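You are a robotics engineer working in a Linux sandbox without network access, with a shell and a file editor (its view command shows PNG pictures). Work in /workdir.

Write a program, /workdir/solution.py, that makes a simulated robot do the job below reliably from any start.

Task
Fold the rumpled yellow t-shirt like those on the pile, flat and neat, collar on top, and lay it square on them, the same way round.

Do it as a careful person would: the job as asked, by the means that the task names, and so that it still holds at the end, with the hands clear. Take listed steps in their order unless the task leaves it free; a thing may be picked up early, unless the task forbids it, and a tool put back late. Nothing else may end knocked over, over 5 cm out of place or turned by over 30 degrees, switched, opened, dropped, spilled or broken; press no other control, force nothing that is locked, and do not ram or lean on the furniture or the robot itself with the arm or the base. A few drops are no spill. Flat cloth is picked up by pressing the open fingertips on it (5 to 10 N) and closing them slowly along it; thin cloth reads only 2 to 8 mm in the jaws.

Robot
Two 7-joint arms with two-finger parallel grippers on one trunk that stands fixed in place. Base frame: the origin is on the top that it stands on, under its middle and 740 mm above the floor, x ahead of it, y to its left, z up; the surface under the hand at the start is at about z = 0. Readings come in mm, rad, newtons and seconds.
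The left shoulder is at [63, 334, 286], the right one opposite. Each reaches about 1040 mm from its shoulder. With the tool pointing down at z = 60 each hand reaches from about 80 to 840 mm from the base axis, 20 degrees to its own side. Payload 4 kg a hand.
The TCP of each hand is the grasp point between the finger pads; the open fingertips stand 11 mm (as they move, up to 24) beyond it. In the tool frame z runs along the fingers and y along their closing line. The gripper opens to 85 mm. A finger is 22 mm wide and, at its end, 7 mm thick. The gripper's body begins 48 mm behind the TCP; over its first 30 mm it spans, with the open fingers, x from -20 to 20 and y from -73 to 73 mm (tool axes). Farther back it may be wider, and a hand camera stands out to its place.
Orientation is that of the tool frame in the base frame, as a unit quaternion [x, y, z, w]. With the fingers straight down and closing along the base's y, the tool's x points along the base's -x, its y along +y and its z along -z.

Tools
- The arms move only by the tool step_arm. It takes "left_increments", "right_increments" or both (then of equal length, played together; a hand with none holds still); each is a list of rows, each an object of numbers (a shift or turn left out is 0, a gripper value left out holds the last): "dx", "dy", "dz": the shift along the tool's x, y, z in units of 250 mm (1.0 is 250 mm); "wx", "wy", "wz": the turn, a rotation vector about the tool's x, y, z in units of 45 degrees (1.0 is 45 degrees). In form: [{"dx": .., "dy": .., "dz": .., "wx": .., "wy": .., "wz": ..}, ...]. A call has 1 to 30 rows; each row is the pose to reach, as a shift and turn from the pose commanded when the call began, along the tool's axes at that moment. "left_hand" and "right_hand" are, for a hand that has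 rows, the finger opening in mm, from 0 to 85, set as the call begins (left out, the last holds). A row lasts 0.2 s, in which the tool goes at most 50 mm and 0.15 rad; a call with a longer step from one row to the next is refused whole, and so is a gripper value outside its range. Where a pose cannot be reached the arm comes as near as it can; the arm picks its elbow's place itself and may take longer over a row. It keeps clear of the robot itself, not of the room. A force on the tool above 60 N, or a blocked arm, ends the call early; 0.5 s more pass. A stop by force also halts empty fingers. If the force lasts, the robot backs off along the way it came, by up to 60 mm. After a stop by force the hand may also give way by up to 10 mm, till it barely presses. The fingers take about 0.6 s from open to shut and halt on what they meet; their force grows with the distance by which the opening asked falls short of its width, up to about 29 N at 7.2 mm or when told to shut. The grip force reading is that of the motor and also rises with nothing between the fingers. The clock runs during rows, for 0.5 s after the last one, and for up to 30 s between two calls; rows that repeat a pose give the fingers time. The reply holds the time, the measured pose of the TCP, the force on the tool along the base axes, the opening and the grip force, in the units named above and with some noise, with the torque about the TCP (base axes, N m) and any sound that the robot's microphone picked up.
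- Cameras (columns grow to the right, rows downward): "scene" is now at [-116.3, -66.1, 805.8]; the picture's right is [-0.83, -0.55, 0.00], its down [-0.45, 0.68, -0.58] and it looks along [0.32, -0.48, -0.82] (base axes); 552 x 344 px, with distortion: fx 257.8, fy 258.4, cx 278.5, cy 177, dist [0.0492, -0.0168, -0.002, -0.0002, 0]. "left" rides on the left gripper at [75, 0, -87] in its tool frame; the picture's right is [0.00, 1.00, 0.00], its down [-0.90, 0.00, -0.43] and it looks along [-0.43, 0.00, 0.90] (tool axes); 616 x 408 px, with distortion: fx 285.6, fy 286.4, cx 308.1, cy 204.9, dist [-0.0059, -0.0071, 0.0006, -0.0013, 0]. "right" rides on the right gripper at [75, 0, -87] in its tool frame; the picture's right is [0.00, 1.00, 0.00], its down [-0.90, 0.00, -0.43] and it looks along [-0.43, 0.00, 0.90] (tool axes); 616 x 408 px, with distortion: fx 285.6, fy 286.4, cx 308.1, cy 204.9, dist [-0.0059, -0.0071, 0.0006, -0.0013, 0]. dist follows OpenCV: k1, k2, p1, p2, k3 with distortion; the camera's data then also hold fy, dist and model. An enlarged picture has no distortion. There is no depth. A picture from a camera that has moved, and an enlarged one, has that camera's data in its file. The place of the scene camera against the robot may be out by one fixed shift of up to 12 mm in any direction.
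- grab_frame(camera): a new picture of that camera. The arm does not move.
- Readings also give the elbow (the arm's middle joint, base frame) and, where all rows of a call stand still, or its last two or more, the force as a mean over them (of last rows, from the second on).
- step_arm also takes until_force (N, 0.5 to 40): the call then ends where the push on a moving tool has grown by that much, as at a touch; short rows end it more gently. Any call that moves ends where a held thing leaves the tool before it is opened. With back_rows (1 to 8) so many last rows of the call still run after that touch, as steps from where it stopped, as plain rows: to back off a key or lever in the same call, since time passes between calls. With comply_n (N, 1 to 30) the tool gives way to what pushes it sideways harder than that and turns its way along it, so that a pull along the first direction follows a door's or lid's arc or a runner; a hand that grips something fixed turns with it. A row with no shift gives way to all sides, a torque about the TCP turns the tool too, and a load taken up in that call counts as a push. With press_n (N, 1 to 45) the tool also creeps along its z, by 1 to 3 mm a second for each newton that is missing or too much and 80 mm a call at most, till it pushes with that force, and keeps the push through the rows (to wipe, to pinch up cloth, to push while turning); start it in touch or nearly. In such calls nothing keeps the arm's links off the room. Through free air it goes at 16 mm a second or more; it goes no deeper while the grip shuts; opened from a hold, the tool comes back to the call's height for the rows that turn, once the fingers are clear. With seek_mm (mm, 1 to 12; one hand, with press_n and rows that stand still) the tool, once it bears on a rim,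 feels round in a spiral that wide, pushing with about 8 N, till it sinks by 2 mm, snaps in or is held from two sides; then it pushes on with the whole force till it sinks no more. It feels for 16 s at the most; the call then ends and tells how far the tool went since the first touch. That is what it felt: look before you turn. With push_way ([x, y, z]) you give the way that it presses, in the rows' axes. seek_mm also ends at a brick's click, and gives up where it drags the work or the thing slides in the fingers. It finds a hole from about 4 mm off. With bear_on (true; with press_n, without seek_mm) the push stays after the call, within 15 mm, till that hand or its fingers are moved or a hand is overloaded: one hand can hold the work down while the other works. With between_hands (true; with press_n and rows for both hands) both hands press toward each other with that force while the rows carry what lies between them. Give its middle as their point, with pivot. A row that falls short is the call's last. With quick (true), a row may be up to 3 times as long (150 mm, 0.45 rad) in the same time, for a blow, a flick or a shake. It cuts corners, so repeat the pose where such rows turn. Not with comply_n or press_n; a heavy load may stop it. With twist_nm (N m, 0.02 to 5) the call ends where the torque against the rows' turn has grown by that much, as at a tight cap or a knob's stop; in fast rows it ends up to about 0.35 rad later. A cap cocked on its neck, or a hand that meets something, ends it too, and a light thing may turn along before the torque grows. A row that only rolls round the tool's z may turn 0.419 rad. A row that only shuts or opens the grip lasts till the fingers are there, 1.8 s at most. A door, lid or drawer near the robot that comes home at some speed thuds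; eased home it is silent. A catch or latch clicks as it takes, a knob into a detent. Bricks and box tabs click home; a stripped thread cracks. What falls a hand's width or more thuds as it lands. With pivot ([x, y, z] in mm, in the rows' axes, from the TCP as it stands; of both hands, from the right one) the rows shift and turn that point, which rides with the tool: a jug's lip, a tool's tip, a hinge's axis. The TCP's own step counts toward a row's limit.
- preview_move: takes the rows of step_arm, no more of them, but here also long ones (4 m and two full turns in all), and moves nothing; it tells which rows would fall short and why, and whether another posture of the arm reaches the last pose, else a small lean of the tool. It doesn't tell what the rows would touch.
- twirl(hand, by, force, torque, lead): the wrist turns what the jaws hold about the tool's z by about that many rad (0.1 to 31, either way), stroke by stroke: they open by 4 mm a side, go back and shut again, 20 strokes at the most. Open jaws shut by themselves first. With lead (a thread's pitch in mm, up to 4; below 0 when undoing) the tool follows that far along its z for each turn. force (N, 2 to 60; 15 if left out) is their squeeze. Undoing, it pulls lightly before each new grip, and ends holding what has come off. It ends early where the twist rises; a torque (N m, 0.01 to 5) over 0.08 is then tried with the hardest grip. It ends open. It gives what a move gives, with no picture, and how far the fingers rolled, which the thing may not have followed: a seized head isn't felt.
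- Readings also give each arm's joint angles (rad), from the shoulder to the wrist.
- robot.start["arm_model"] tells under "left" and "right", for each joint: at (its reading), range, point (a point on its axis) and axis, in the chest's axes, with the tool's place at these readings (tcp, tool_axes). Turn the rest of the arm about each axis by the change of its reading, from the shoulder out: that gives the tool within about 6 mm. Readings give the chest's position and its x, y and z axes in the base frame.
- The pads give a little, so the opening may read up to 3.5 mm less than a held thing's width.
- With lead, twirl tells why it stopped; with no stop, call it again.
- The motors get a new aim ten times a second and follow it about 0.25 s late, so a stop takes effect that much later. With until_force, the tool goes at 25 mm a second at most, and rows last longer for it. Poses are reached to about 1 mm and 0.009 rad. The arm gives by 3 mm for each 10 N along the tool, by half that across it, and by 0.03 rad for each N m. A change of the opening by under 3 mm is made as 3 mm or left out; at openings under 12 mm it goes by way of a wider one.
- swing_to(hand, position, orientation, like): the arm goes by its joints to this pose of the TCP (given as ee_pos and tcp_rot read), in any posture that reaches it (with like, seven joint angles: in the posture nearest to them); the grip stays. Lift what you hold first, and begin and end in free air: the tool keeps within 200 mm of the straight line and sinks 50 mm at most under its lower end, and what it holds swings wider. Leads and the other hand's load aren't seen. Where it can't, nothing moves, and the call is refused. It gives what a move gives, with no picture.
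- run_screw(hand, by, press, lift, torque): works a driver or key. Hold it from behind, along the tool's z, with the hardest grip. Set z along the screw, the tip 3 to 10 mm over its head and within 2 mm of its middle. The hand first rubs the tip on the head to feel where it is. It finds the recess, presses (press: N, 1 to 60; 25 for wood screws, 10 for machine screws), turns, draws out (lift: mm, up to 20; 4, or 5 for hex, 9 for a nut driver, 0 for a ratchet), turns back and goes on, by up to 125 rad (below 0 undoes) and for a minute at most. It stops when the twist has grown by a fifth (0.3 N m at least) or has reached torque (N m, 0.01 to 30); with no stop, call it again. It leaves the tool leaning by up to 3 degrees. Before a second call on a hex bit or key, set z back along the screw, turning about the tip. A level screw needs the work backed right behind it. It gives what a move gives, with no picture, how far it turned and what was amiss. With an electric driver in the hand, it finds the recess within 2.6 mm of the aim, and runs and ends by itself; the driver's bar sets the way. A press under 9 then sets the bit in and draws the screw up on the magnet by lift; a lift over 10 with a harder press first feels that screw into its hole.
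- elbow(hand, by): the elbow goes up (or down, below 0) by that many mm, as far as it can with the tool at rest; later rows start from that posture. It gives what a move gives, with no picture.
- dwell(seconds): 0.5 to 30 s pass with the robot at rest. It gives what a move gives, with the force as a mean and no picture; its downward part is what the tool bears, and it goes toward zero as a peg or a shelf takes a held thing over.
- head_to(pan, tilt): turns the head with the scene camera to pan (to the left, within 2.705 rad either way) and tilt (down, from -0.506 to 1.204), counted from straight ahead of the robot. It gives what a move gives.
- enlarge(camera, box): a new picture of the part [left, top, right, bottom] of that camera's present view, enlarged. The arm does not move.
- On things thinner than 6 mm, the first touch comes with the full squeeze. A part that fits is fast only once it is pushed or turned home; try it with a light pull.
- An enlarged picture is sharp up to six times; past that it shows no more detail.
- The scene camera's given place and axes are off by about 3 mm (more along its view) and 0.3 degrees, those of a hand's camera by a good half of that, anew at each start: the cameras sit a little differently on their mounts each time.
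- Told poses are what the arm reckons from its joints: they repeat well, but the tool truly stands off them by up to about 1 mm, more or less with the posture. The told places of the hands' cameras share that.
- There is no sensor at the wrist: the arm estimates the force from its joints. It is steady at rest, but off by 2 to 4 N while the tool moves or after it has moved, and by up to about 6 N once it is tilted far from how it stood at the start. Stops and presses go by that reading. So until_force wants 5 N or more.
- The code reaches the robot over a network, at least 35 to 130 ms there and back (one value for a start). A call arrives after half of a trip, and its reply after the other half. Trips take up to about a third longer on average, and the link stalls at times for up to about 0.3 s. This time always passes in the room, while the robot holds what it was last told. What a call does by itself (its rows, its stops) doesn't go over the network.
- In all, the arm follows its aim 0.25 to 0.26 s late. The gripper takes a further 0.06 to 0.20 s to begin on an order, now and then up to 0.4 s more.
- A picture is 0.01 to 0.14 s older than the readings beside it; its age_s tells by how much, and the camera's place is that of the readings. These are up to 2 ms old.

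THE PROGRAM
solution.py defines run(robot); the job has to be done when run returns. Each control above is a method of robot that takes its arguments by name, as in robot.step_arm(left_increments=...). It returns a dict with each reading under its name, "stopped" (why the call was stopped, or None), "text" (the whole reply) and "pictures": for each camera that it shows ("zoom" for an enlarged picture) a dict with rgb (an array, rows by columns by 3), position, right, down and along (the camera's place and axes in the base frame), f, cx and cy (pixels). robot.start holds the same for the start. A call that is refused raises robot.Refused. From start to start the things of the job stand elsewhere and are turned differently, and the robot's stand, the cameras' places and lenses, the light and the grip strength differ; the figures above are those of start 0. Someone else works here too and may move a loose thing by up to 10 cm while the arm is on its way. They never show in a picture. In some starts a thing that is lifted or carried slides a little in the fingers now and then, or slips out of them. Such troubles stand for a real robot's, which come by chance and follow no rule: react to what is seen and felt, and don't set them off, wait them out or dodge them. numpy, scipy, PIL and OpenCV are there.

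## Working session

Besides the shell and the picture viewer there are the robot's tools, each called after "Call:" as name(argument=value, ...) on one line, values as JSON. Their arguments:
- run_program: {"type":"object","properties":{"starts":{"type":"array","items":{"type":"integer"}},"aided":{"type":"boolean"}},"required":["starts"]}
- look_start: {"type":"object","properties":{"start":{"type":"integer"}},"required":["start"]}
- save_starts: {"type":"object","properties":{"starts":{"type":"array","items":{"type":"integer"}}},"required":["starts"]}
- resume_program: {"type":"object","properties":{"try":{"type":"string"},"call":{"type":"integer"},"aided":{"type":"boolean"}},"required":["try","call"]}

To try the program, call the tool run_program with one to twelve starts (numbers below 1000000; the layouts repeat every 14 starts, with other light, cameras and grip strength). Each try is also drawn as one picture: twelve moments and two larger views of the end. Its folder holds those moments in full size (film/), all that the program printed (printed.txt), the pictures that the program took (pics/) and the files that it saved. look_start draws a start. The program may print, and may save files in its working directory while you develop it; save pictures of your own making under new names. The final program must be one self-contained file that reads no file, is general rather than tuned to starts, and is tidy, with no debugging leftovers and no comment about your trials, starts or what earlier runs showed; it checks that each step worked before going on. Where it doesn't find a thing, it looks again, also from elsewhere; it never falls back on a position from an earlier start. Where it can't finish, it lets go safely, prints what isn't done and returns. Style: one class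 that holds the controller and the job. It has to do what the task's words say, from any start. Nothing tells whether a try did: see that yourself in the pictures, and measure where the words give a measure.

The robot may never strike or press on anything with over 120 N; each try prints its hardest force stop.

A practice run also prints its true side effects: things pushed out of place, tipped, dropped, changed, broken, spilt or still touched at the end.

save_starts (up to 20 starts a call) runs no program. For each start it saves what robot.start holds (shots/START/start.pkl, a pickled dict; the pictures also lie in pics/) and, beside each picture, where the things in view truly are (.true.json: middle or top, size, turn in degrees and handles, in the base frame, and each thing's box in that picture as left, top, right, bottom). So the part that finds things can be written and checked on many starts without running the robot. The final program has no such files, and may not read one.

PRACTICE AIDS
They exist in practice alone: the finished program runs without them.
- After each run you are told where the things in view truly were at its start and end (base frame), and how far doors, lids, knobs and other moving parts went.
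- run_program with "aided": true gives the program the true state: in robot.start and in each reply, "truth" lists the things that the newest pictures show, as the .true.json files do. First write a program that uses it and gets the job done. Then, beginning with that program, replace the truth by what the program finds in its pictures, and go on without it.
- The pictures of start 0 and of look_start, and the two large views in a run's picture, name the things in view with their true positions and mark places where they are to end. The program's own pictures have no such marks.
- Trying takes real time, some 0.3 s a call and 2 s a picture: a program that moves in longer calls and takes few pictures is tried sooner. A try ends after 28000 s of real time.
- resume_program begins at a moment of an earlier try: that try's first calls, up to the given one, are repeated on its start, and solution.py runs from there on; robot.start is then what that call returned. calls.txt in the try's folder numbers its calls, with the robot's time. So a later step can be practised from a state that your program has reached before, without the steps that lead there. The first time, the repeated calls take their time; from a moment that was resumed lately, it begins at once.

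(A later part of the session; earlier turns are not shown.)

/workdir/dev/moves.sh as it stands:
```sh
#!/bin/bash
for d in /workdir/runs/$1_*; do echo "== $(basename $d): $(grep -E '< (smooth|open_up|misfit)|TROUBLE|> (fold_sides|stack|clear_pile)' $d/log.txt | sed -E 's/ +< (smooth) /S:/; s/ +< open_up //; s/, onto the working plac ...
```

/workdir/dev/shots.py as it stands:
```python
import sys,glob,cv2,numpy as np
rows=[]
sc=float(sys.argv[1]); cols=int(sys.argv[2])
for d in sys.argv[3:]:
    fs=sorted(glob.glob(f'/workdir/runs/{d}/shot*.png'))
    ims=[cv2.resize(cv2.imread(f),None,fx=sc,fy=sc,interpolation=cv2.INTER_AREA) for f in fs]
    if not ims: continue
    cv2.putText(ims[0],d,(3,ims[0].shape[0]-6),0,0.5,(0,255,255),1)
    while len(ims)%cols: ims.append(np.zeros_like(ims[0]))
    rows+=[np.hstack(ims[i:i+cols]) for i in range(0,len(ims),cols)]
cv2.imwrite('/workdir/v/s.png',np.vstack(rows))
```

Call:
run_program(starts=[28,29,30,31,32,33,35,36,38,39,40,41], aided=true)

```text
start 28: the program ran to its end; ended at 675 s after 298 calls; force stops 0; side effects: print pile was pushed out of place; picture: runs/034_start28/film.png
truly, at the start (base frame, mm): yellow t-shirt middle [379.0, -457.0, 26.0], its own corners (two of the hem, then the upper outer ends) [[362.0, -449.0, 1.0], [391.0, -510.0, 1.0], [409.0, -547.0, 5.0], [321.0, -378.0, 1.0]], the middle of its top edge [369.0, -572.0, 1.0], 24% lying open; folded yellow t-shirt middle [682.0, -485.0, 31.0], turned 1.0 degrees; leaf practice frame middle [678.0, 139.0, 25.0], turned 90.0 degrees; heart practice frame middle [681.0, -187.0, 25.0], turned 90.0 degrees; folded yellow t-shirt middle [689.0, -474.0, 10.0], turned -1.0 degrees
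truly, at the end (base frame, mm): yellow t-shirt middle [363.0, -84.0, 13.0], its own corners (two of the hem, then the upper outer ends) [[391.0, -199.0, 2.0], [424.0, -185.0, 2.0], [390.0, -120.0, 6.0], [331.0, -90.0, 15.0]], the middle of its top edge [401.0, -174.0, 2.0], 26% lying open
truly, parts that move: staple gun lever turns from 0 (shut) to 20 (open) degrees: -0 at the start, -0 to -0 on the way, -0 at the end
Trying again: something is in the way of the fingers.
Trying again: something is in the way of the fingers.
Trying again: something is in the way of the fingers.
Attempt 1 failed: the pile would not slide.
Trying again: something is in the way of the fingers.
Trying again: something is in the way of the fingers.
Not done: the pile would not slide. The pile is not back in its place.

start 29: the program ran to its end; ended at 732 s after 313 calls; force stops 0; side effects: print pile was pushed out of place; print pile was pushed out of place; picture: runs/034_start29/film.png
truly, at the start (base frame, mm): yellow t-shirt middle [396.0, -374.0, 26.0], its own corners (two of the hem, then the upper outer ends) [[378.0, -368.0, 1.0], [414.0, -424.0, 1.0], [438.0, -460.0, 5.0], [327.0, -303.0, 1.0]], the middle of its top edge [401.0, -489.0, 1.0], 24% lying open; heart practice frame middle [681.0, -187.0, 25.0], turned 90.0 degrees; leaf practice frame middle [678.0, 139.0, 25.0], turned 90.0 degrees; folded yellow t-shirt middle [682.0, -485.0, 31.0], turned 1.0 degrees; folded yellow t-shirt middle [689.0, -474.0, 10.0], turned -1.0 degrees
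truly, at the end (base frame, mm): yellow t-shirt middle [322.0, -30.0, 14.0], its own corners (two of the hem, then the upper outer ends) [[360.0, -143.0, 3.0], [427.0, -75.0, 10.0], [311.0, -53.0, 12.0], [305.0, -66.0, 20.0]], the middle of its top edge [380.0, -114.0, 2.0], 26% lying open
Trying again: something is in the way of the fingers.
Trying again: something is in the way of the fingers.
Trying again: something is in the way of the fingers.
Attempt 1 failed: the pile would not slide.
Trying again: something is in the way of the fingers.
Trying again: something is in the way of the fingers.
Not done: the shirt does not lie neatly folded on the pile.

start 30: the program ran to its end; ended at 582 s after 226 calls; force stops 0; side effects: none; picture: runs/034_start30/film.png
truly, at the start (base frame, mm): yellow t-shirt middle [574.0, 393.0, 26.0], its own corners (two of the hem, then the upper outer ends) [[567.0, 375.0, 1.0], [625.0, 408.0, 1.0], [661.0, 430.0, 5.0], [500.0, 327.0, 1.0]], the middle of its top edge [689.0, 392.0, 1.0], 24% lying open; heart practice frame middle [387.0, 681.0, 25.0], turned 180.0 degrees; maple punch needle middle [581.0, -86.0, 11.0], turned 155.0 degrees; folded yellow t-shirt middle [685.0, 681.0, 31.0], turned 91.0 degrees; yarn ball middle [505.0, -252.0, 34.0], turned -150.0 degrees; folded yellow t-shirt middle [674.0, 689.0, 10.0], turned 89.0 degrees; punch needle middle [447.0, 875.0, 11.0], turned -178.0 degrees; leaf practice frame middle [61.0, 678.0, 25.0], turned 180.0 degrees; punch needle middle [447.0, 927.0, 11.0], turned 176.0 degrees
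truly, at the end (base frame, mm): yellow t-shirt middle [712.0, 682.0, 56.0], its own corners (two of the hem, then the upper outer ends) [[628.0, 633.0, 55.0], [626.0, 722.0, 46.0], [677.0, 714.0, 65.0], [682.0, 616.0, 52.0]], the middle of its top edge [594.0, 682.0, 43.0], 26% lying open
The shirt lies folded on the pile.

start 31: the program ran to its end; ended at 572 s after 228 calls; force stops 0; side effects: none; picture: runs/034_start31/film.png
truly, at the start (base frame, mm): yellow t-shirt middle [583.0, 387.0, 26.0], its own corners (two of the hem, then the upper outer ends) [[577.0, 369.0, 1.0], [634.0, 405.0, 1.0], [669.0, 428.0, 5.0], [511.0, 319.0, 1.0]], the middle of its top edge [698.0, 391.0, 1.0], 24% lying open; heart practice frame middle [387.0, 681.0, 25.0], turned -180.0 degrees; maple punch needle middle [581.0, -86.0, 11.0], turned 155.0 degrees; yarn ball middle [505.0, -252.0, 34.0], turned -150.0 degrees; folded yellow t-shirt middle [685.0, 682.0, 31.0], turned 91.0 degrees; punch needle middle [447.0, 875.0, 11.0], turned -178.0 degrees; folded yellow t-shirt middle [674.0, 689.0, 10.0], turned 89.0 degrees; punch needle middle [447.0, 927.0, 11.0], turned 176.0 degrees; leaf practice frame middle [61.0, 678.0, 25.0], turned -180.0 degrees
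truly, at the end (base frame, mm): yellow t-shirt middle [703.0, 682.0, 56.0], its own corners (two of the hem, then the upper outer ends) [[616.0, 632.0, 50.0], [604.0, 725.0, 47.0], [675.0, 719.0, 55.0], [694.0, 645.0, 50.0]], the middle of its top edge [596.0, 672.0, 44.0], 25% lying open
The shirt lies folded on the pile.

start 32: the program ran to its end; ended at 681 s after 258 calls; force stops 0; side effects: none; picture: runs/034_start32/film.png
truly, at the start (base frame, mm): yellow t-shirt middle [324.0, -465.0, 26.0], its own corners (two of the hem, then the upper outer ends) [[307.0, -457.0, 1.0], [334.0, -518.0, 1.0], [352.0, -556.0, 5.0], [266.0, -385.0, 1.0]], the middle of its top edge [311.0, -580.0, 1.0], 24% lying open; heart practice frame middle [581.0, -187.0, 25.0], turned 90.0 degrees; folded yellow t-shirt middle [582.0, -485.0, 31.0], turned 1.0 degrees; leaf practice frame middle [578.0, 139.0, 25.0], turned 90.0 degrees; folded yellow t-shirt middle [589.0, -474.0, 10.0], turned -1.0 degrees; staple gun lever middle [855.0, 36.0, 103.0], turned to -0.0 degrees (shut 0.0, open 20.0); punch needle middle [775.0, -247.0, 11.0], turned 92.0 degrees; staple gun middle [850.0, 10.0, 48.0], turned -100.0 degrees; punch needle middle [827.0, -247.0, 11.0], turned 86.0 degrees
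truly, at the end (base frame, mm): yellow t-shirt middle [230.0, 41.0, 6.0], its own corners (two of the hem, then the upper outer ends) [[1.0, 176.0, 7.0], [232.0, 262.0, 12.0], [445.0, 20.0, 12.0], [93.0, -105.0, 1.0]], the middle of its top edge [320.0, -136.0, 2.0], 91% lying open
truly, parts that move: staple gun lever turns from 0 (shut) to 20 (open) degrees: -0 at the start, -0 to -0 on the way, -0 at the end
Trying again: an arm was held up.
Trying again: an arm was held up.
Attempt 1 failed: the shirt would not lie flat.
Not done: the shirt does not lie neatly folded on the pile.

start 33: the program ran to its end; ended at 614 s after 267 calls; force stops 0; side effects: none; picture: runs/034_start33/film.png
truly, at the start (base frame, mm): yellow t-shirt middle [610.0, 389.0, 26.0], its own corners (two of the hem, then the upper outer ends) [[601.0, 372.0, 1.0], [663.0, 398.0, 1.0], [701.0, 415.0, 5.0], [529.0, 332.0, 1.0]], the middle of its top edge [725.0, 374.0, 1.0], 24% lying open; heart practice frame middle [387.0, 681.0, 25.0], turned 180.0 degrees; maple punch needle middle [581.0, -86.0, 11.0], turned 155.0 degrees; yarn ball middle [505.0, -252.0, 34.0], turned -150.0 degrees; folded yellow t-shirt middle [685.0, 681.0, 31.0], turned 91.0 degrees
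truly, at the end (base frame, mm): yellow t-shirt middle [393.0, 38.0, 10.0], its own corners (two of the hem, then the upper outer ends) [[478.0, 220.0, 2.0], [504.0, 207.0, 4.0], [392.0, 19.0, 16.0], [272.0, 52.0, 1.0]], the middle of its top edge [249.0, -115.0, 19.0], 50% lying open
Trying again: a pinch did not catch the cloth.
Attempt 1 failed: the shirt would not lie flat.
Not done: the shirt does not lie neatly folded on the pile.

start 35: the program ran to its end; ended at 441 s after 186 calls; force stops 0; side effects: none; picture: runs/034_start35/film.png
truly, at the start (base frame, mm): yellow t-shirt middle [597.0, 374.0, 26.0], its own corners (two of the hem, then the upper outer ends) [[592.0, 355.0, 1.0], [645.0, 396.0, 1.0], [679.0, 422.0, 5.0], [532.0, 299.0, 1.0]], the middle of its top edge [711.0, 388.0, 1.0], 24% lying open; heart practice frame middle [337.0, 681.0, 25.0], turned -180.0 degrees; maple punch needle middle [531.0, -86.0, 11.0], turned 155.0 degrees; yarn ball middle [455.0, -252.0, 34.0], turned -150.0 degrees; folded yellow t-shirt middle [635.0, 682.0, 31.0], turned 91.0 degrees
truly, at the end (base frame, mm): yellow t-shirt middle [648.0, 679.0, 56.0], its own corners (two of the hem, then the upper outer ends) [[556.0, 644.0, 51.0], [553.0, 721.0, 46.0], [597.0, 650.0, 71.0], [630.0, 628.0, 52.0]], the middle of its top edge [532.0, 678.0, 43.0], 26% lying open
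The shirt lies folded on the pile.

start 36: the program ran to its end; ended at 691 s after 264 calls; force stops 0; side effects: none; picture: runs/034_start36/film.png
truly, at the start (base frame, mm): yellow t-shirt middle [404.0, -424.0, 26.0], its own corners (two of the hem, then the upper outer ends) [[386.0, -417.0, 1.0], [420.0, -475.0, 1.0], [442.0, -511.0, 5.0], [339.0, -350.0, 1.0]], the middle of its top edge [404.0, -539.0, 1.0], 24% lying open; heart practice frame middle [681.0, -186.0, 25.0], turned 90.0 degrees; folded yellow t-shirt middle [682.0, -485.0, 31.0], turned 1.0 degrees; leaf practice frame middle [678.0, 140.0, 25.0], turned 90.0 degrees
truly, at the end (base frame, mm): yellow t-shirt middle [303.0, 13.0, 6.0], its own corners (two of the hem, then the upper outer ends) [[380.0, -230.0, 15.0], [91.0, -156.0, 17.0], [176.0, 123.0, 1.0], [486.0, 41.0, 6.0]], the middle of its top edge [358.0, 201.0, 2.0], 86% lying open
Trying again: an arm was held up.
Trying again: an arm was held up.
Attempt 1 failed: the shirt would not lie flat.
Not done: the shirt does not lie neatly folded on the pile.

start 38: the program ran to its end; ended at 962 s after 408 calls; force stops 0; side effects: print pile was pushed out of place; picture: runs/034_start38/film.png
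truly, at the start (base frame, mm): yellow t-shirt middle [365.0, -445.0, 26.0], its own corners (two of the hem, then the upper outer ends) [[346.0, -445.0, 1.0], [399.0, -486.0, 1.0], [433.0, -512.0, 5.0], [277.0, -400.0, 1.0]], the middle of its top edge [408.0, -552.0, 1.0], 24% lying open; folded yellow t-shirt middle [682.0, -485.0, 31.0], turned 1.0 degrees; folded yellow t-shirt middle [689.0, -474.0, 10.0], turned -1.0 degrees; heart practice frame middle [681.0, -187.0, 25.0], turned 90.0 degrees; leaf practice frame middle [678.0, 139.0, 25.0], turned 90.0 degrees
truly, at the end (base frame, mm): yellow t-shirt middle [314.0, -68.0, 13.0], its own corners (two of the hem, then the upper outer ends) [[318.0, -166.0, 5.0], [362.0, -165.0, 12.0], [307.0, -110.0, 5.0], [275.0, -123.0, 13.0]], the middle of its top edge [346.0, -170.0, 2.0], 26% lying open
Trying again: the shirt slipped out of the fingers.
Trying again: something is in the way of the fingers.
Trying again: something is in the way of the fingers.
Trying again: something is in the way of the fingers.
Attempt 1 failed: the pile would not slide.
Trying again: something is in the way of the fingers.
Trying again: something is in the way of the fingers.
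Not done: the pile would not slide. The pile is not back in its place.

start 39: the program ran to its end; ended at 552 s after 223 calls; force stops 0; side effects: none; picture: runs/034_start39/film.png
truly, at the start (base frame, mm): yellow t-shirt middle [505.0, -504.0, 26.0], its own corners (two of the hem, then the upper outer ends) [[487.0, -498.0, 1.0], [521.0, -555.0, 1.0], [544.0, -590.0, 5.0], [438.0, -431.0, 1.0]], the middle of its top edge [507.0, -619.0, 1.0], 24% lying open; folded yellow t-shirt middle [782.0, -585.0, 31.0], turned 1.0 degrees; folded yellow t-shirt middle [789.0, -574.0, 10.0], turned -1.0 degrees
truly, at the end (base frame, mm): yellow t-shirt middle [779.0, -597.0, 57.0], its own corners (two of the hem, then the upper outer ends) [[744.0, -510.0, 50.0], [804.0, -517.0, 50.0], [757.0, -533.0, 69.0], [800.0, -572.0, 51.0]], the middle of its top edge [773.0, -483.0, 43.0], 26% lying open
The shirt lies folded on the pile.

start 40: the program ran to its end; ended at 906 s after 347 calls; force stops 0; side effects: none; picture: runs/034_start40/film.png
truly, at the start (base frame, mm): yellow t-shirt middle [396.0, -466.0, 26.0], its own corners (two of the hem, then the upper outer ends) [[380.0, -455.0, 1.0], [400.0, -519.0, 1.0], [414.0, -559.0, 5.0], [347.0, -379.0, 1.0]], the middle of its top edge [371.0, -578.0, 1.0], 23% lying open; folded yellow t-shirt middle [682.0, -485.0, 31.0], turned 1.0 degrees; folded yellow t-shirt middle [689.0, -474.0, 10.0], turned -1.0 degrees; leaf practice frame middle [678.0, 140.0, 25.0], turned 90.0 degrees; heart practice frame middle [681.0, -186.0, 25.0], turned 90.0 degrees
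truly, at the end (base frame, mm): yellow t-shirt middle [681.0, -497.0, 55.0], its own corners (two of the hem, then the upper outer ends) [[625.0, -425.0, 51.0], [723.0, -403.0, 46.0], [723.0, -443.0, 54.0], [642.0, -488.0, 48.0]], the middle of its top edge [683.0, -375.0, 43.0], 28% lying open
Trying again: an arm was held up.
Trying again: an arm was held up.
The shirt lies folded on the pile.

start 41: the program ran to its end; ended at 489 s after 202 calls; force stops 0; side effects: none; picture: runs/034_start41/film.png
truly, at the start (base frame, mm): yellow t-shirt middle [583.0, 379.0, 26.0], its own corners (two of the hem, then the upper outer ends) [[571.0, 364.0, 1.0], [636.0, 379.0, 1.0], [677.0, 389.0, 5.0], [493.0, 338.0, 1.0]], the middle of its top edge [692.0, 344.0, 1.0], 24% lying open; heart practice frame middle [387.0, 681.0, 25.0], turned 180.0 degrees; maple punch needle middle [581.0, -86.0, 11.0], turned 155.0 degrees; yarn ball middle [505.0, -252.0, 34.0], turned -150.0 degrees
truly, at the end (base frame, mm): yellow t-shirt middle [703.0, 685.0, 55.0], its own corners (two of the hem, then the upper outer ends) [[608.0, 642.0, 46.0], [626.0, 748.0, 47.0], [681.0, 712.0, 63.0], [666.0, 624.0, 60.0]], the middle of its top edge [590.0, 701.0, 43.0], 27% lying open
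The shirt lies folded on the pile.
```

```bash
cd /workdir; export OMP_NUM_THREADS=1; dev/moves.sh 034; rm -f v/s.png; python3 dev/stackv.py 4 034_start30 034_start31 034_start35 034_start39 034_start40 034_start41; awk '/> stack/{p=1} p{print}' runs/034_start28/log.txt | cut -c1-260 | head -70
```

```text
== 034_start28: tip pair hemW S:hemW S:shoulders S:hemW fold_sides stack !push !push !push !slide !stack !attempt !push !push !slide !return_pile  END 1890.
== 034_start29: tip pair hemW S:shoulders S:hemW S:shoulders S:hemW fold_sides stack !push !push !push !slide !stack !attempt !push !push  END 2003.
== 034_start30: tip pair pair S:shoulders S:hemW fold_sides stack misfit=20.12  END 1914.
== 034_start31: tip pair pair shoulders S:hemW fold_sides stack misfit=17.86  END 1770.
== 034_start32: tip pair hemW !pinch !lift !lay_face_down !smooth !pinch !lift !lay_face_down !smooth tip pair pair hemW S:hem S:shoulders S:hemW !spread_out !attempt  END 2204.
== 034_start33: tip pair pair pair !pinch !lift !lay_face_down !open_up tip pair hemW tip pair pair pair !spread_out !attempt  END 2154.
== 034_start35: tip pair hemW fold_sides stack misfit=14.74  END 1406.
== 034_start36: tip pair hemW !pinch !lift !lay_face_down !smooth !pinch !lift !lay_face_down !smooth tip pair pair pair tip pair shoulders !spread_out !attempt  END 2397.
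== 034_start38: tip pair !lift !open_up tip pair pair hemW S:hemW S:shoulders S:hemW fold_sides stack !push !push !push !slide !stack !attempt !push !push !slide !return_pile  END 2617.
== 034_start39: tip pair hem S:hemW fold_sides stack misfit=21.04  END 1565.
== 034_start40: tip pair hemW !pinch !lift !lay_face_down !smooth !pinch !lift !lay_face_down !smooth tip pair pair hemW S:shoulders S:hemW fold_sides stack misfit=16.08  END 2563.
== 034_start41: tip pair hemW S:hemW fold_sides stack misfit=12.70  END 1523.
[454s 1672r] > stack ({area=37252.00 box=((372.74, -95.07), (179.90, 223.54), 25.20) middle=[371.41 -92.31] squareness=0.93 ink=0.00}, [372.74 -95.07  -1.13])
[454s 1672r] > locate_pile (arr(max 1))
  #179 [456.9] swin 0 {'hand': 'right'} |r [244, -377, 540] F=[1.9, 1.2, -1.2] w=85.2 g=0.1 j=[-0.2, -0.4, 0.0, 1.5, 0.0, 1.8, 0.0] 
  #180 [458.5] step 4 {'quick': True, 'right_hand': 85.0} |r [558, -458, 400] F=[1.9, 1.5, -2.7] w=85.2 g=0.1 j=[-0.2, 0.0, 0.0, 1.7, -0.0, 0.7, 0.0] 
  #181 [459.2] step 1 {} |r [557, -457, 400] F=[2.5, 0.4, -1.9] w=85.2 g=0.1 j=[-0.2, 0.0, 0.0, 1.7, -0.0, 0.7, 0.0] 
  #182 picture {'camera': 'right'}
    TRUTH [[391, -199, 2], [424, -185, 2], [390, -120, 6], [331, -90, 15]] [401, -174, 2] 0.26 40.0
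    TRUTH pile [682.0, -485.0, 31.0] 1.0
    TRUTH pile [689.0, -474.0, 10.0] -1.0
  #183 [460.9] step 4 {'quick': True} |r [243, -376, 540] F=[2.2, -0.3, -1.3] w=85.2 g=0.0 j=[-0.2, -0.5, 0.0, 1.5, 0.0, 1.8, -0.0] 
   < locate_pile {area=36224.00 box=((683.23, -489.63), (179.45, 217.48), 1.22) middle=[ 684.   -493.27] squareness=0.93 ink=5492.00}
   state namespace(frame=array([ 683.23, -489.63,    1.59]), size=array([184.35, 222.34]), top=37.456948975542346, ink=5056.0, emblem=array([  0.47, -35.8 ])) [230.   200.    -1.25] [308.  -2.]
[461s 1681r] > choose_route ({area=37252.00 box=((372.74, -95.07), (179.90, 223.54), 25.20) middle=[371.41 -92.31] squareness=0.93 ink=0.00}, dict)
   < choose_route ([ 683.23 -489.63    1.59], [ 423.29 -495.16    1.59], [ 420.09 -345.2     1.59])
[461s 1695r] > slide ([ 423.29 -495.16    1.59], arr(max 1))
[461s 1695r] > push ([ 423.29 -495.16    1.59])
  #184 [476.5] swin 0 {'hand': 'right'} |r [240, -368, 540] F=[2.2, -1.1, -1.3] w=85.2 g=0.0 j=[-0.4, -0.4, 0.0, 1.4, -0.1, 1.8, 0.4] 
  #185 [479.5] step 8 {'quick': True, 'right_hand': 85.0} |r [795, -483, 43] F=[-0.5, -0.4, -2.8] w=85.2 g=0.0 j=[-0.2, 1.3, -0.1, 0.5, 0.0, 1.2, 0.2] STOPPED stopped in row 8 (right hand): the arm was blocked; the commanded pose is now the measured one
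    NOTE ['stopped in row 8 (right hand): the arm was blocked; the commanded pose is now the measured one']
  #186 [480.4] step 1 {'quick': True, 'right_hand': 85.0} |r [816, -488, 120] F=[1.8, -0.3, -2.4] w=85.2 g=0.1 j=[-0.2, 1.2, -0.1, 0.5, 0.0, 1.3, 0.2] 
  #187 [481.3] step 2 {} |r [817, -488, 97] F=[0.6, -0.1, 0.0] w=85.2 g=0.0 j=[-0.2, 1.2, -0.1, 0.5, 0.0, 1.2, 0.2] 
  #188 [484.1] step 8 {'until_force': 9} |r [818, -488, 39] F=[0.7, -0.2, 0.3] w=85.2 g=0.0 j=[-0.2, 1.3, -0.1, 0.6, 0.0, 1.1, 0.2] 
  #189 [487.3] step 13 {} |r [533, -496, 34] F=[1.6, -1.4, -1.1] w=85.2 g=0.0 j=[-0.4, 0.8, -0.1, 1.7, 0.1, 0.7, 0.3] 
  #190 [488.6] step 4 {} |r [556, -494, 115] F=[0.8, -0.6, -1.2] w=85.2 g=0.0 j=[-0.4, 0.7, -0.1, 1.5, 0.1, 0.9, 0.3] 
  #191 [491.2] step 7 {'quick': True} |r [227, -388, 546] F=[2.5, -1.3, 0.1] w=85.2 g=0.0 j=[-0.5, -0.4, 0.1, 1.4, -0.2, 1.9, 0.5] 
[491s 1718r] > locate_pile (arr(max 1))
  #192 [493.5] swin 0 {'hand': 'right'} |r [233, -408, 540] F=[1.3, 0.8, -0.4] w=85.2 g=0.0 j=[-0.4, -0.4, 0.0, 1.5, 0.0, 1.8, -0.0] 
  #193 [494.8] step 2 {'quick': True, 'right_hand': 85.0} |r [305, -442, 400] F=[1.5, 0.4, 0.3] w=85.2 g=0.1 j=[-0.4, -0.4, 0.0, 2.0, 0.0, 1.2, -0.0] 
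  #194 [495.6] step 1 {} |r [305, -441, 400] F=[1.5, 0.8, -0.3] w=85.2 g=0.1 j=[-0.4, -0.4, 0.0, 2.0, 0.0, 1.2, -0.0] 
  #195 picture {'camera': 'right'}
    TRUTH [[391, -199, 2], [424, -185, 2], [390, -120, 6], [331, -90, 15]] [401, -174, 2] 0.26 40.0
    TRUTH pile [488.0, -493.0, 10.0] 3.0
  #196 [496.9] step 2 {'quick': True} |r [232, -409, 540] F=[2.1, -0.7, -1.4] w=85.2 g=0.1 j=[-0.4, -0.5, 0.0, 1.5, 0.0, 1.8, -0.0] 
  #197 [497.9] swin 0 {'hand': 'right'} |r [233, -409, 540] F=[2.0, -0.6, -1.3] w=85.2 g=0.1 j=[-0.4, -0.4, 0.0, 1.5, 0.0, 1.8, -0.0] 
  #198 [498.8] step 1 {'quick': True, 'right_hand': 85.0} |r [305, -441, 479] F=[1.1, -0.2, -0.5] w=85.2 g=0.1 j=[-0.4, -0.4, 0.0, 1.7, 0.0, 1.4, -0.0] 
  #199 [499.5] step 1 {} |r [305, -441, 480] F=[0.8, -0.5, -0.4] w=85.2 g=0.0 j=[-0.4, -0.4, 0.0, 1.7, 0.0, 1.4, -0.0] 
  #200 picture {'camera': 'right'}
    TRUTH [[391, -199, 2], [424, -185, 2], [390, -120, 6], [331, -90, 15]] [401, -174, 2] 0.26 40.0
  #201 [500.5] step 1 {'quick': True} |r [232, -408, 540] F=[2.7, -1.2, -0.7] w=85.2 g=0.1 j=[-0.4, -0.5, 0.0, 1.5, 0.0, 1.8, -0.0] 
   < locate_pile {area=64192.00 box=((575.59, -490.40), (354.81, 211.33), 3.73) middle=[ 574.07 -490.5 ] squareness=0.86 ink=10676.00}
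   state namespace(frame=array([ 575.59, -490.4 ,    1.64]), size=array([184.35, 222.34]), top=37.456948975542346, ink=5056.0, emblem=array([  0.47, -35.8 ])) [230.   200.    -1.25] [308.  -2.]
[500s 1729r] > push ([ 423.29 -495.16    1.59])
  #202 [502.7] swin 0 {'hand': 'right'} |r [239, -373, 540] F=[1.3, -1.7, -0.7] w=85.2 g=0.1 j=[-0.4, -0.4, 0.0, 1.4, -0.1, 1.8, 0.4] 
  #203 [505.2] step 8 {'quick': True, 'right_hand': 85.0} |r [709, -482, 104] F=[1.7, -0.3, 3.3] w=85.2 g=0.0 j=[-0.3, 1.0, -0.1, 1.0, 0.0, 1.1, 0.2] 
  #204 [506.2] step 2 {} |r [706, -481, 74] F=[0.7, -1.3, 0.8] w=85.2 g=0.0 j=[-0.3, 1.0, -0.1, 1.0, 0.0, 1.1, 0.2] 
  #205 [509.0] step 8 {'until_force': 9} |r [708, -481, 31] F=[-0.7, -0.4, 1.2] w=85.2 g=0.4 j=[-0.3, 1.1, -0.1, 0.9, 0.1, 1.1, 0.2] STOPPED stopped in row 8 (right hand): the force on the tool changed by as much as was asked; the commanded pose now lies on th
    NOTE ["stopped in row 8 (right hand): the force on the tool changed by as much as was asked; the commanded pose now lies on the row's line, as far along as the tool got"]
  TROUBLE in push something is in the way of the fingers
[509s 1737r] > let_go ()
  #206 [510.4] step 2 {'left_hand': 40.0, 'right_hand': 40.0} |l [216, 437, 541] F=[0.2, 0.6, 1.1] w=40.5 g=0.1 j=[-0.6, -0.4, 0.0, 1.5, -0.0, 1.8, 0.0] |r [710, -482, 43] F=[-1.8, -1.0, 13.7] w=41.1 g=3.8 j=[-0.3, 1.1, -0.1, 0.9, 0.1, 1.2, 0.2] 
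  #207 [511.3] step 20 {} |l [212, 434, 540] F=[0.5, 0.0, 0.0] w=40.8 g=0.1 j=[-0.6, -0.5, 0.0, 1.5, -0.0, 1.8, 0.0] |r [707, -478, 103] F=[1.0, -1.0, -1.9] w=39.9 g=0.2 j=[-0.1, 1.0, 0.1, 0.9, 0.2, 1.2, 0.1] STOPPED stopped in row 3 (right hand): the held thi
    NOTE ['stopped in row 3 (right hand): the held thing left the tool; the commanded pose is now the measured one']
  #208 [512.3] swin 0 {'hand': 'left'} |l [217, 436, 540] F=[-0.2, 0.1, -0.2] w=40.8 g=0.2 j=[-0.6, -0.4, 0.0, 1.5, 0.0, 1.8, -0.0] 
  #209 [516.7] swin 0 {'hand': 'right'} |r [216, -437, 540] F=[2.1, -1.5, -0.8] w=39.9 g=0.0 j=[-0.6, -0.4, 0.0, 1.5, 0.0, 1.8, 0.0] 
[517s 1744r] > locate_pile (arr(max 1))
  #210 [518.3] swin 0 {'hand': 'right'} |r [241, -386, 540] F=[2.0, -0.3, -0.5] w=39.9 g=0.0 j=[-0.3, -0.4, 0.0, 1.5, 0.0, 1.8, 0.0] 
  #211 [520.0] step 3 {'quick': True, 'right_hand': 85.0} |r [451, -452, 400] F=[2.0, 0.8, -1.4] w=85.2 g=0.1 j=[-0.3, -0.3, 0.0, 2.0, -0.0, 0.6, 0.0] 
  #212 [520.8] step 1 {} |r [451, -451, 400] F=[2.4, 0.7, -1.2] w=85.2 g=0.1 j=[-0.3, -0.3, 0.0, 2.0, -0.0, 0.6, 0.0] 
  #213 picture {'camera': 'right'}
    TRUTH [[391, -199, 2], [424, -185, 2], [390, -120, 6], [331, -90, 15]] [401, -174, 2] 0.26 40.0
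    TRUTH pile [488.0, -493.0, 10.0] 3.0
  #214 [522.8] step 3 {'quick': True} |r [241, -386, 540] F=[3.0, -0.4, -1.5] w=85.2 g=0.1 j=[-0.3, -0.5, 0.0, 1.5, 0.0, 1.8, -0.0] 
   < locate_pile {area=67852.00 box=((578.87, -490.37), (355.00, 210.25), 3.15) middle=[ 578.41 -489.41] squareness=0.91 ink=10384.00}
   state namespace(frame=array([ 578.87, -490.37,    1.63]), size=array([184.35, 222.34]), top=37.456948975542346, ink=5056.0, emblem=array([  0.47, -35.8 ])) [230.   200.    -1.25] [308.  -2.]
[523s 1751r] > push ([ 423.29 -495.16    1.59])
  #215 [525.1] swin 0 {'hand': 'right'} |r [239, -373, 540] F=[1.4, -2.3, -0.4] w=85.2 g=0.1 j=[-0.4, -0.4, 0.0, 1.4, -0.1, 1.8, 0.4] 
  #216 [527.5] step 8 {'quick': True, 'right_hand': 85.0} |r [711, -484, 103] F=[0.6, -2.0, 1.4] w=85.2 g=0.1 j=[-0.3, 1.0, -0.1, 0.9, 0.0, 1.1, 0.2] 
  #217 [528.5] step 2 {} |r [710, -484, 74] F=[-0.3, -1.3, 0.4] w=85.2 g=0.0 j=[-0.3, 1.0, -0.1, 0.9, 0.0, 1.1, 0.2] 
  #218 [531.3] step 8 {'until_force': 9} |r [710, -483, 31] F=[-0.4, -2.2, 1.1] w=85.2 g=0.1 j=[-0.3, 1.1, -0.1, 0.9, 0.1, 1.1, 0.2] STOPPED stopped in row 8 (right hand): the force on the tool changed by as much as was asked; the commanded pose now lies on th
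    NOTE ["stopped in row 8 (right hand): the force on the tool changed by as much as was asked; the commanded pose now lies on the row's line, as far along as the tool got"]
```

View /workdir/v/s.png

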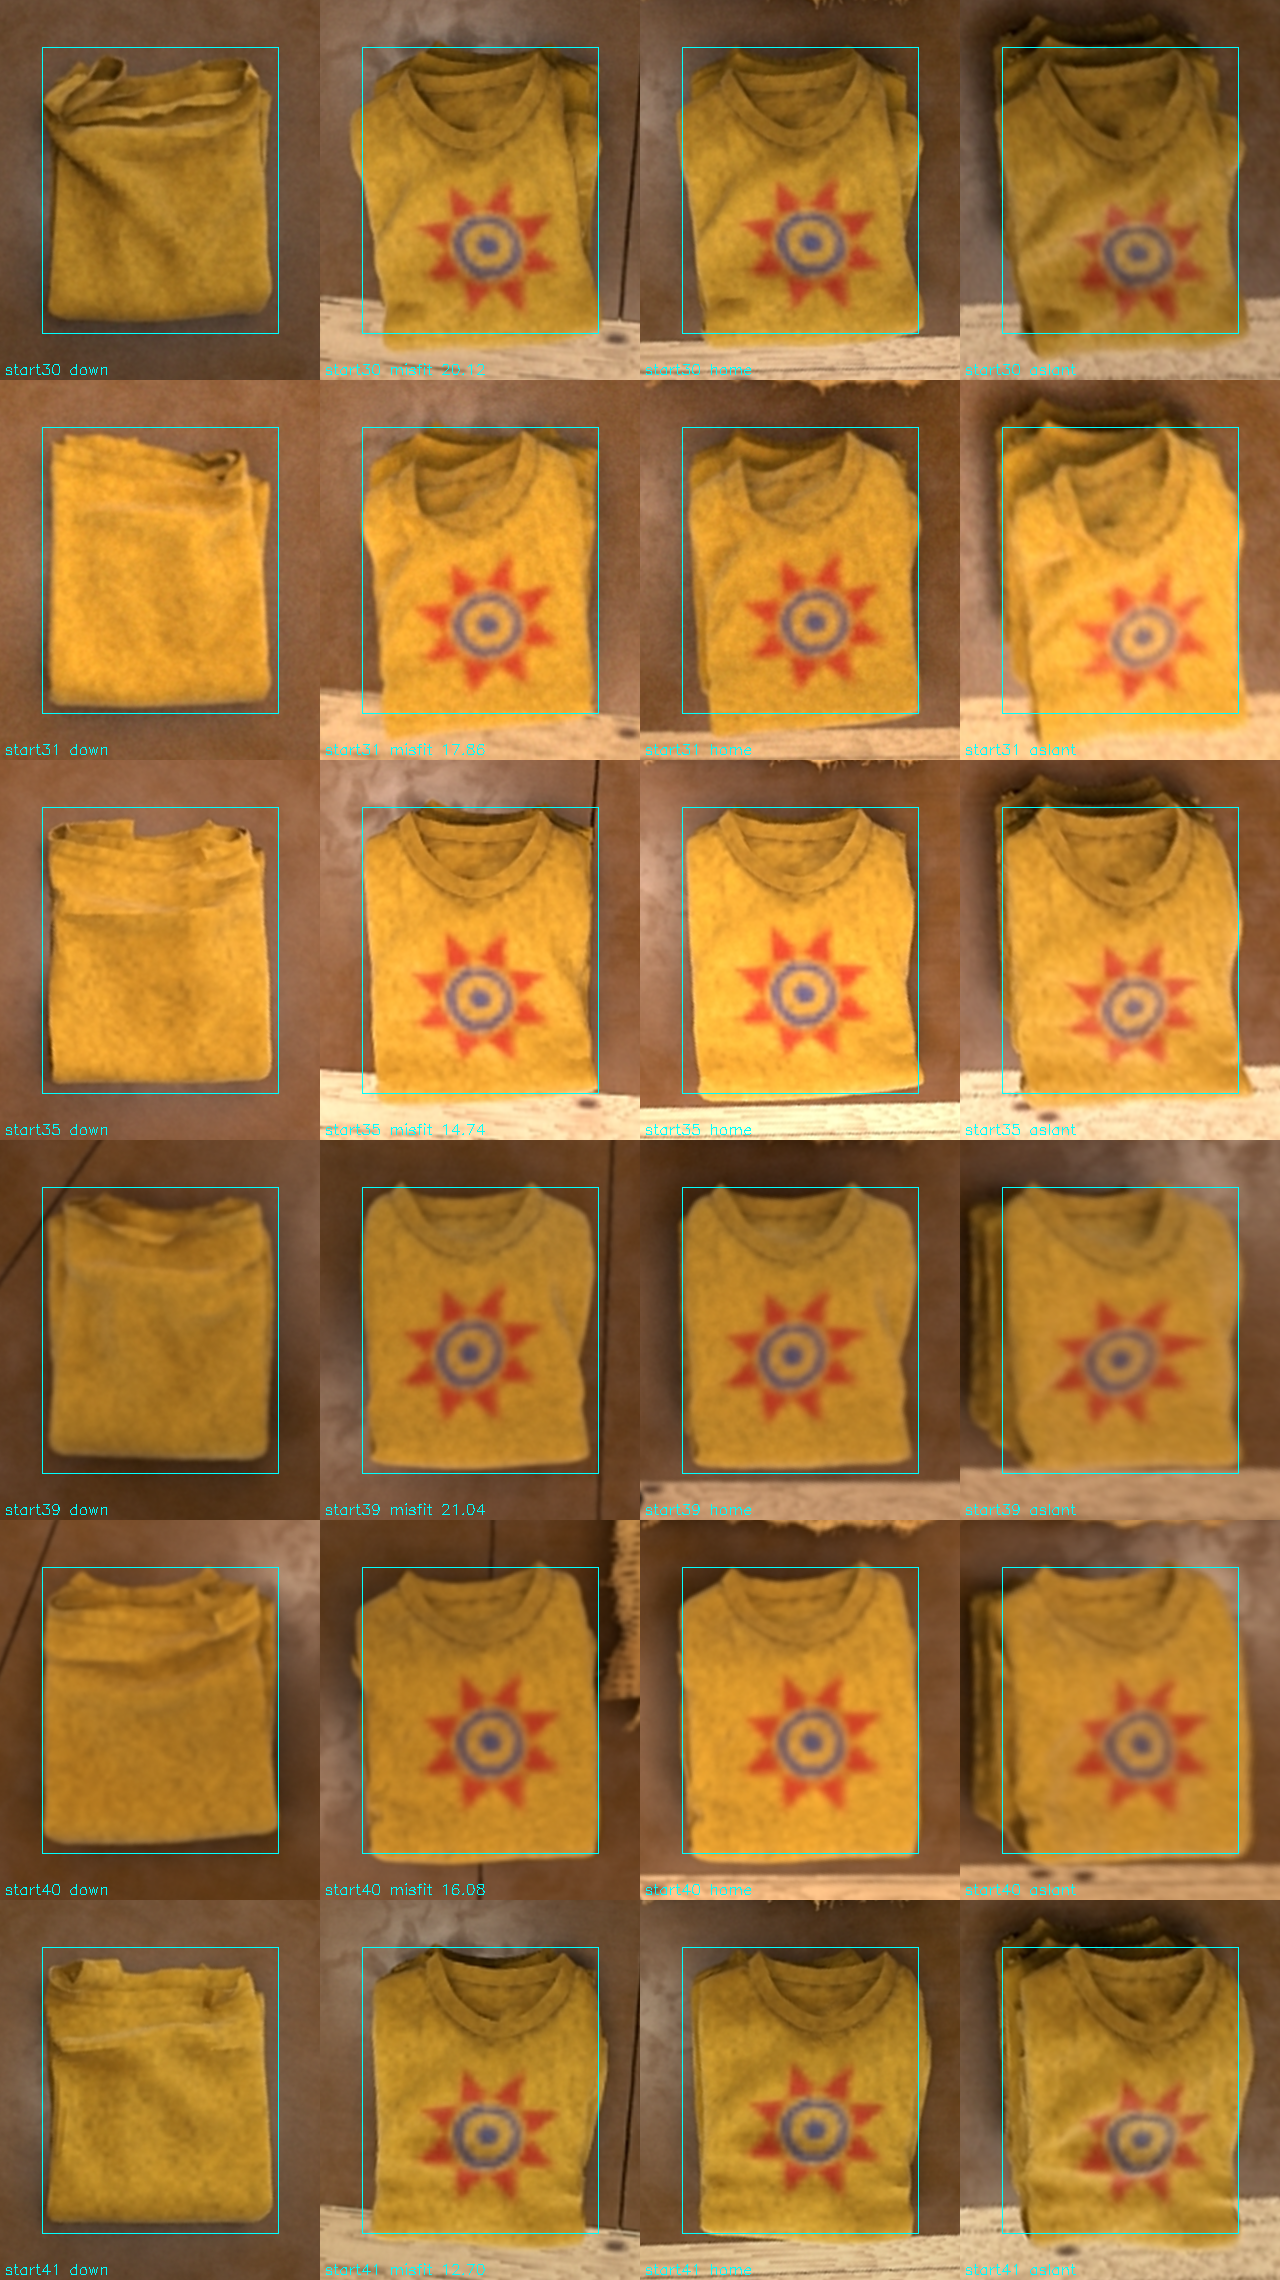

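```bash
cd /workdir; grep -H "blocked" runs/03[34]_*/log.txt | grep -v NOTE | sed -E 's/runs\///; s/\/log.txt//; s/STOPPED.*row/row/; s/; the commanded.*//' | cut -c1-330; echo; for s in 32 36 40; do grep -B7 -m1 'TROUBLE in pinch' runs/034_start$s/log.txt | cut -c1-330; done; grep -A12 -m1 '> push' runs/034_start{39,40}/log.txt | cut -c1-220 | grep step
```

```text
033_start18:  #25 [73.6] step 8 {'quick': True, 'left_hand': 40.0} |l [395, -414, 66] F=[0.0, -0.4, -1.4] w=39.8 g=0.1 j=[1.4, 1.3, 0.1, 0.5, 0.5, 1.1, 2.0] row 8 (left hand): the arm was blocked
033_start20:  #186 [496.7] step 8 {'quick': True, 'right_hand': 85.0} |r [791, -478, 41] F=[-2.3, 0.9, -3.6] w=84.8 g=0.1 j=[-0.2, 1.3, -0.1, 0.5, 0.0, 1.2, 0.2] row 8 (right hand): the arm was blocked
034_start28:  #185 [479.5] step 8 {'quick': True, 'right_hand': 85.0} |r [795, -483, 43] F=[-0.5, -0.4, -2.8] w=85.2 g=0.0 j=[-0.2, 1.3, -0.1, 0.5, 0.0, 1.2, 0.2] row 8 (right hand): the arm was blocked
034_start29:  #215 [562.1] step 8 {'quick': True, 'right_hand': 85.0} |r [797, -476, 46] F=[-0.5, 0.7, -0.4] w=85.2 g=0.1 j=[-0.2, 1.3, -0.1, 0.5, 0.0, 1.2, 0.2] row 8 (right hand): the arm was blocked
034_start38:  #293 [757.7] step 8 {'quick': True, 'right_hand': 85.0} |r [794, -481, 41] F=[-0.3, 1.5, -3.7] w=85.3 g=0.2 j=[-0.2, 1.3, -0.1, 0.5, 0.0, 1.2, 0.2] row 8 (right hand): the arm was blocked

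  #90 [249.8] step 8 {'quick': True, 'left_hand': 32.0, 'right_hand': 32.0} |l [18, 176, 108] F=[0.4, 0.0, 2.1] w=32.0 g=0.1 j=[2.1, 0.2, -0.1, 2.5, 0.3, 0.7, -2.8] |r [290, 269, 109] F=[-1.5, -0.6, -0.2] w=32.0 g=0.0 j=[1.1, 1.2, -0.2, 0.5, 0.0, 1.6, 2.3] 
  #91 [250.9] step 8 {} |l [18, 176, 105] F=[0.2, -0.6, 1.8] w=32.0 g=0.1 j=[1.8, 0.2, -0.3, 2.5, 0.4, 0.6, -2.8] |r [291, 269, 98] F=[-2.4, -0.7, 0.2] w=32.0 g=0.0 j=[1.0, 1.2, -0.2, 0.5, 0.0, 1.6, 2.3] 
    NOTE ['left hand out of reach, approached as far as the arm can: row 1 (row 1: joint 4 at its end (1 is at the shoulder); short by 7.0 mm and 0.07 rad)']
  #92 [251.9] step 7 {} |l [18, 175, 104] F=[-0.3, 0.0, 1.8] w=32.0 g=0.0 j=[1.7, 0.3, -0.5, 2.5, 0.5, 0.6, -2.9] |r [292, 269, 88] F=[-1.7, 0.4, 0.7] w=32.0 g=0.0 j=[1.0, 1.2, -0.2, 0.5, -0.0, 1.7, 2.3] 
    NOTE ['left hand out of reach, approached as far as the arm can: row 1 (row 1: joint 4 at its end (1 is at the shoulder); short by 11.0 mm and 0.122 rad)']
  #93 [252.9] step 7 {} |l [18, 175, 103] F=[-0.2, -0.1, 0.6] w=32.0 g=0.0 j=[1.4, 0.3, -0.8, 2.5, 0.6, 0.7, -3.1] |r [292, 269, 79] F=[-2.1, -0.1, 0.1] w=32.0 g=0.0 j=[1.0, 1.3, -0.2, 0.5, -0.0, 1.7, 2.3] 
    NOTE ['left hand out of reach, approached as far as the arm can: row 1 (row 1: joint 4, 7 at its end (1 is at the shoulder); short by 11.0 mm and 0.122 rad)']
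  TROUBLE in pinch an arm was held up
  #83 [219.7] step 8 {'quick': True, 'left_hand': 32.0, 'right_hand': 32.0} |l [62, 136, 108] F=[0.1, -1.3, 0.4] w=32.5 g=0.1 j=[1.7, 0.2, -0.1, 2.5, 0.4, 0.6, -2.5] |r [338, 246, 108] F=[1.0, -0.6, 0.2] w=32.5 g=0.1 j=[1.0, 1.1, -0.2, 0.6, 0.1, 1.5, 2.4] 
  #84 [221.5] step 7 {} |l [64, 137, 97] F=[0.0, -0.9, 0.0] w=32.5 g=0.1 j=[1.1, 0.3, -0.6, 2.5, 0.5, 0.5, -2.6] |r [338, 246, 85] F=[0.2, 0.6, 1.3] w=32.5 g=0.1 j=[1.0, 1.2, -0.3, 0.6, 0.1, 1.6, 2.4] 
    NOTE ['left hand out of reach, approached as far as the arm can: row 2 (row 2: joint 4 at its end (1 is at the shoulder); short by 13.0 mm and 0.14 rad)']
  #85 [222.4] step 6 {} |l [64, 136, 98] F=[-0.8, -0.2, -0.7] w=32.5 g=0.0 j=[1.0, 0.3, -0.8, 2.5, 0.6, 0.5, -2.7] |r [339, 246, 75] F=[-1.4, 0.7, 0.7] w=32.5 g=0.0 j=[1.0, 1.2, -0.3, 0.5, 0.1, 1.6, 2.4] 
    NOTE ['left hand out of reach, approached as far as the arm can: row 1 (row 1: joint 4 at its end (1 is at the shoulder); short by 11.0 mm and 0.122 rad)']
  #86 [223.3] step 6 {} |l [65, 135, 97] F=[0.0, 1.2, 0.7] w=32.5 g=0.0 j=[0.8, 0.4, -1.0, 2.5, 0.7, 0.6, -2.9] |r [340, 247, 68] F=[-1.2, 0.9, 0.5] w=32.5 g=0.0 j=[1.0, 1.2, -0.3, 0.5, 0.1, 1.6, 2.4] 
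    NOTE ['left hand out of reach, approached as far as the arm can: row 1 (row 1: joint 4 at its end (1 is at the shoulder); short by 11.0 mm and 0.122 rad)']
  TROUBLE in pinch an arm was held up
  #77 [223.1] step 8 {'quick': True, 'left_hand': 32.0, 'right_hand': 32.0} |l [63, 137, 108] F=[2.4, -2.0, -3.1] w=31.5 g=0.0 j=[1.7, 0.2, -0.2, 2.5, 0.4, 0.6, -2.6] |r [337, 249, 107] F=[0.1, 1.3, 0.0] w=32.5 g=0.2 j=[1.0, 1.1, -0.2, 0.6, 0.1, 1.6, 2.4] 
  #78 [224.1] step 7 {} |l [65, 138, 99] F=[2.4, -1.3, -1.6] w=31.5 g=0.0 j=[1.4, 0.2, -0.3, 2.5, 0.4, 0.5, -2.5] |r [337, 248, 96] F=[0.0, 1.9, 0.5] w=32.5 g=0.0 j=[1.0, 1.2, -0.3, 0.6, 0.1, 1.6, 2.4] 
    NOTE ['left hand out of reach, approached as far as the arm can: row 1 (row 1: joint 4 at its end (1 is at the shoulder); short by 3.0 mm and 0.035 rad)']
  #79 [224.9] step 6 {} |l [65, 138, 99] F=[1.6, -1.8, -2.3] w=31.5 g=0.0 j=[1.3, 0.2, -0.5, 2.5, 0.4, 0.5, -2.5] |r [338, 249, 86] F=[-0.2, 0.8, -0.9] w=32.5 g=0.1 j=[1.0, 1.2, -0.3, 0.5, 0.1, 1.6, 2.4] 
    NOTE ['left hand out of reach, approached as far as the arm can: row 1 (row 1: joint 4 at its end (1 is at the shoulder); short by 12.0 mm and 0.122 rad)']
  #80 [226.0] step 6 {} |l [65, 136, 98] F=[0.3, -1.3, -2.2] w=31.5 g=0.1 j=[1.1, 0.3, -0.6, 2.5, 0.5, 0.5, -2.6] |r [338, 249, 75] F=[0.2, 2.7, -0.9] w=32.5 g=0.0 j=[1.0, 1.2, -0.3, 0.5, 0.1, 1.6, 2.4] 
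    NOTE ['left hand out of reach, approached as far as the arm can: row 1 (row 1: joint 4 at its end (1 is at the shoulder); short by 12.0 mm and 0.122 rad)']
  TROUBLE in pinch an arm was held up
runs/034_start39/log.txt-  #150 [387.4] step 8 {'quick': True, 'right_hand': 85.0} |r [893, -580, 80] F=[1.2, 0.1, -2.5] w=85.2 g=0.1 j=[-0.4, 1.3, -0.2, 0.5, -0.1, 0.8, 0.5] 
runs/034_start39/log.txt-  #151 [389.1] step 2 {} |r [897, -582, 73] F=[0.3, 0.6, -0.5] w=85.2 g=0.1 j=[-0.4, 1.3, -0.2, 0.6, -0.1, 0.7, 0.5] 
runs/034_start39/log.txt-  #152 [392.3] step 8 {'until_force': 9} |r [898, -582, 24] F=[-0.6, -1.3, 2.0] w=85.2 g=0.2 j=[-0.4, 1.4, -0.2, 0.6, -0.1, 0.6, 0.5] STOPPED stopped in row 8 (right hand): the force on the tool 
runs/034_start39/log.txt-  #153 [397.1] step 17 {} |r [538, -592, 20] F=[0.7, 0.1, 0.2] w=85.2 g=0.3 j=[-0.6, 0.8, -0.1, 1.6, 0.0, 0.6, 0.5] 
runs/034_start39/log.txt-  #154 [398.4] step 4 {} |r [563, -591, 100] F=[0.2, 0.3, 1.4] w=85.2 g=0.2 j=[-0.6, 0.7, -0.1, 1.5, 0.0, 0.8, 0.5] 
runs/034_start39/log.txt-  #155 [402.4] step 8 {'quick': True} |r [226, -413, 543] F=[2.9, 0.6, -0.5] w=85.2 g=0.2 j=[-0.7, -0.4, 0.0, 1.4, -0.2, 1.9, 0.7] 
runs/034_start39/log.txt-  #157 [407.6] step 2 {'quick': True, 'right_hand': 85.0} |r [332, -521, 400] F=[1.2, 1.7, 1.4] w=85.2 g=0.0 j=[-0.6, -0.4, 0.0, 2.1, 0.0, 0.8, 0.0] 
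runs/034_start39/log.txt-  #158 [408.4] step 1 {} |r [331, -520, 400] F=[0.9, 1.2, 1.2] w=85.2 g=0.1 j=[-0.6, -0.4, 0.0, 2.1, 0.0, 0.8, 0.0] 
runs/034_start40/log.txt-  #274 [746.2] step 8 {'quick': True, 'right_hand': 85.0} |r [807, -480, 91] F=[-1.3, 1.3, -6.0] w=85.0 g=0.0 j=[-0.2, 1.2, -0.1, 0.5, 0.0, 1.2, 0.2] 
runs/034_start40/log.txt-  #275 [747.2] step 2 {} |r [809, -480, 75] F=[0.0, 0.9, 1.5] w=85.0 g=0.0 j=[-0.2, 1.2, -0.1, 0.6, 0.0, 1.2, 0.2] 
runs/034_start40/log.txt-  #276 [750.1] step 8 {'until_force': 9} |r [809, -481, 18] F=[0.0, 0.7, 1.0] w=85.0 g=0.1 j=[-0.2, 1.3, -0.1, 0.6, 0.0, 1.1, 0.3] 
runs/034_start40/log.txt-  #277 [753.4] step 13 {} |r [544, -492, 18] F=[0.2, 1.7, -0.4] w=85.0 g=0.1 j=[-0.4, 0.8, -0.1, 1.6, 0.1, 0.7, 0.3] 
runs/034_start40/log.txt-  #278 [755.0] step 4 {} |r [570, -490, 98] F=[0.6, 1.5, -0.6] w=85.0 g=0.0 j=[-0.4, 0.7, -0.1, 1.5, 0.1, 0.9, 0.3] 
runs/034_start40/log.txt-  #279 [758.3] step 7 {'quick': True} |r [237, -388, 540] F=[-1.5, 0.5, -0.1] w=85.0 g=0.1 j=[-0.5, -0.4, 0.0, 1.4, -0.2, 1.9, 0.5] 
runs/034_start40/log.txt-  #281 [762.8] step 2 {'quick': True, 'right_hand': 85.0} |r [321, -444, 400] F=[-1.1, 0.6, 1.2] w=85.0 g=0.1 j=[-0.4, -0.4, 0.0, 1.9, 0.0, 1.1, -0.0] 
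runs/034_start40/log.txt-  #282 [763.6] step 1 {} |r [321, -444, 400] F=[-0.2, 0.6, 0.9] w=85.0 g=0.1 j=[-0.4, -0.4, 0.0, 2.0, 0.0, 1.1, -0.0] 
```

```bash
cd /workdir; export OMP_NUM_THREADS=1; rm -f v/s.png; python3 dev/shots.py 0.45 12 034_start32 034_start33 034_start36 034_start38 034_start40 034_start29 034_start30 034_start31
```

```text
(no output)
```

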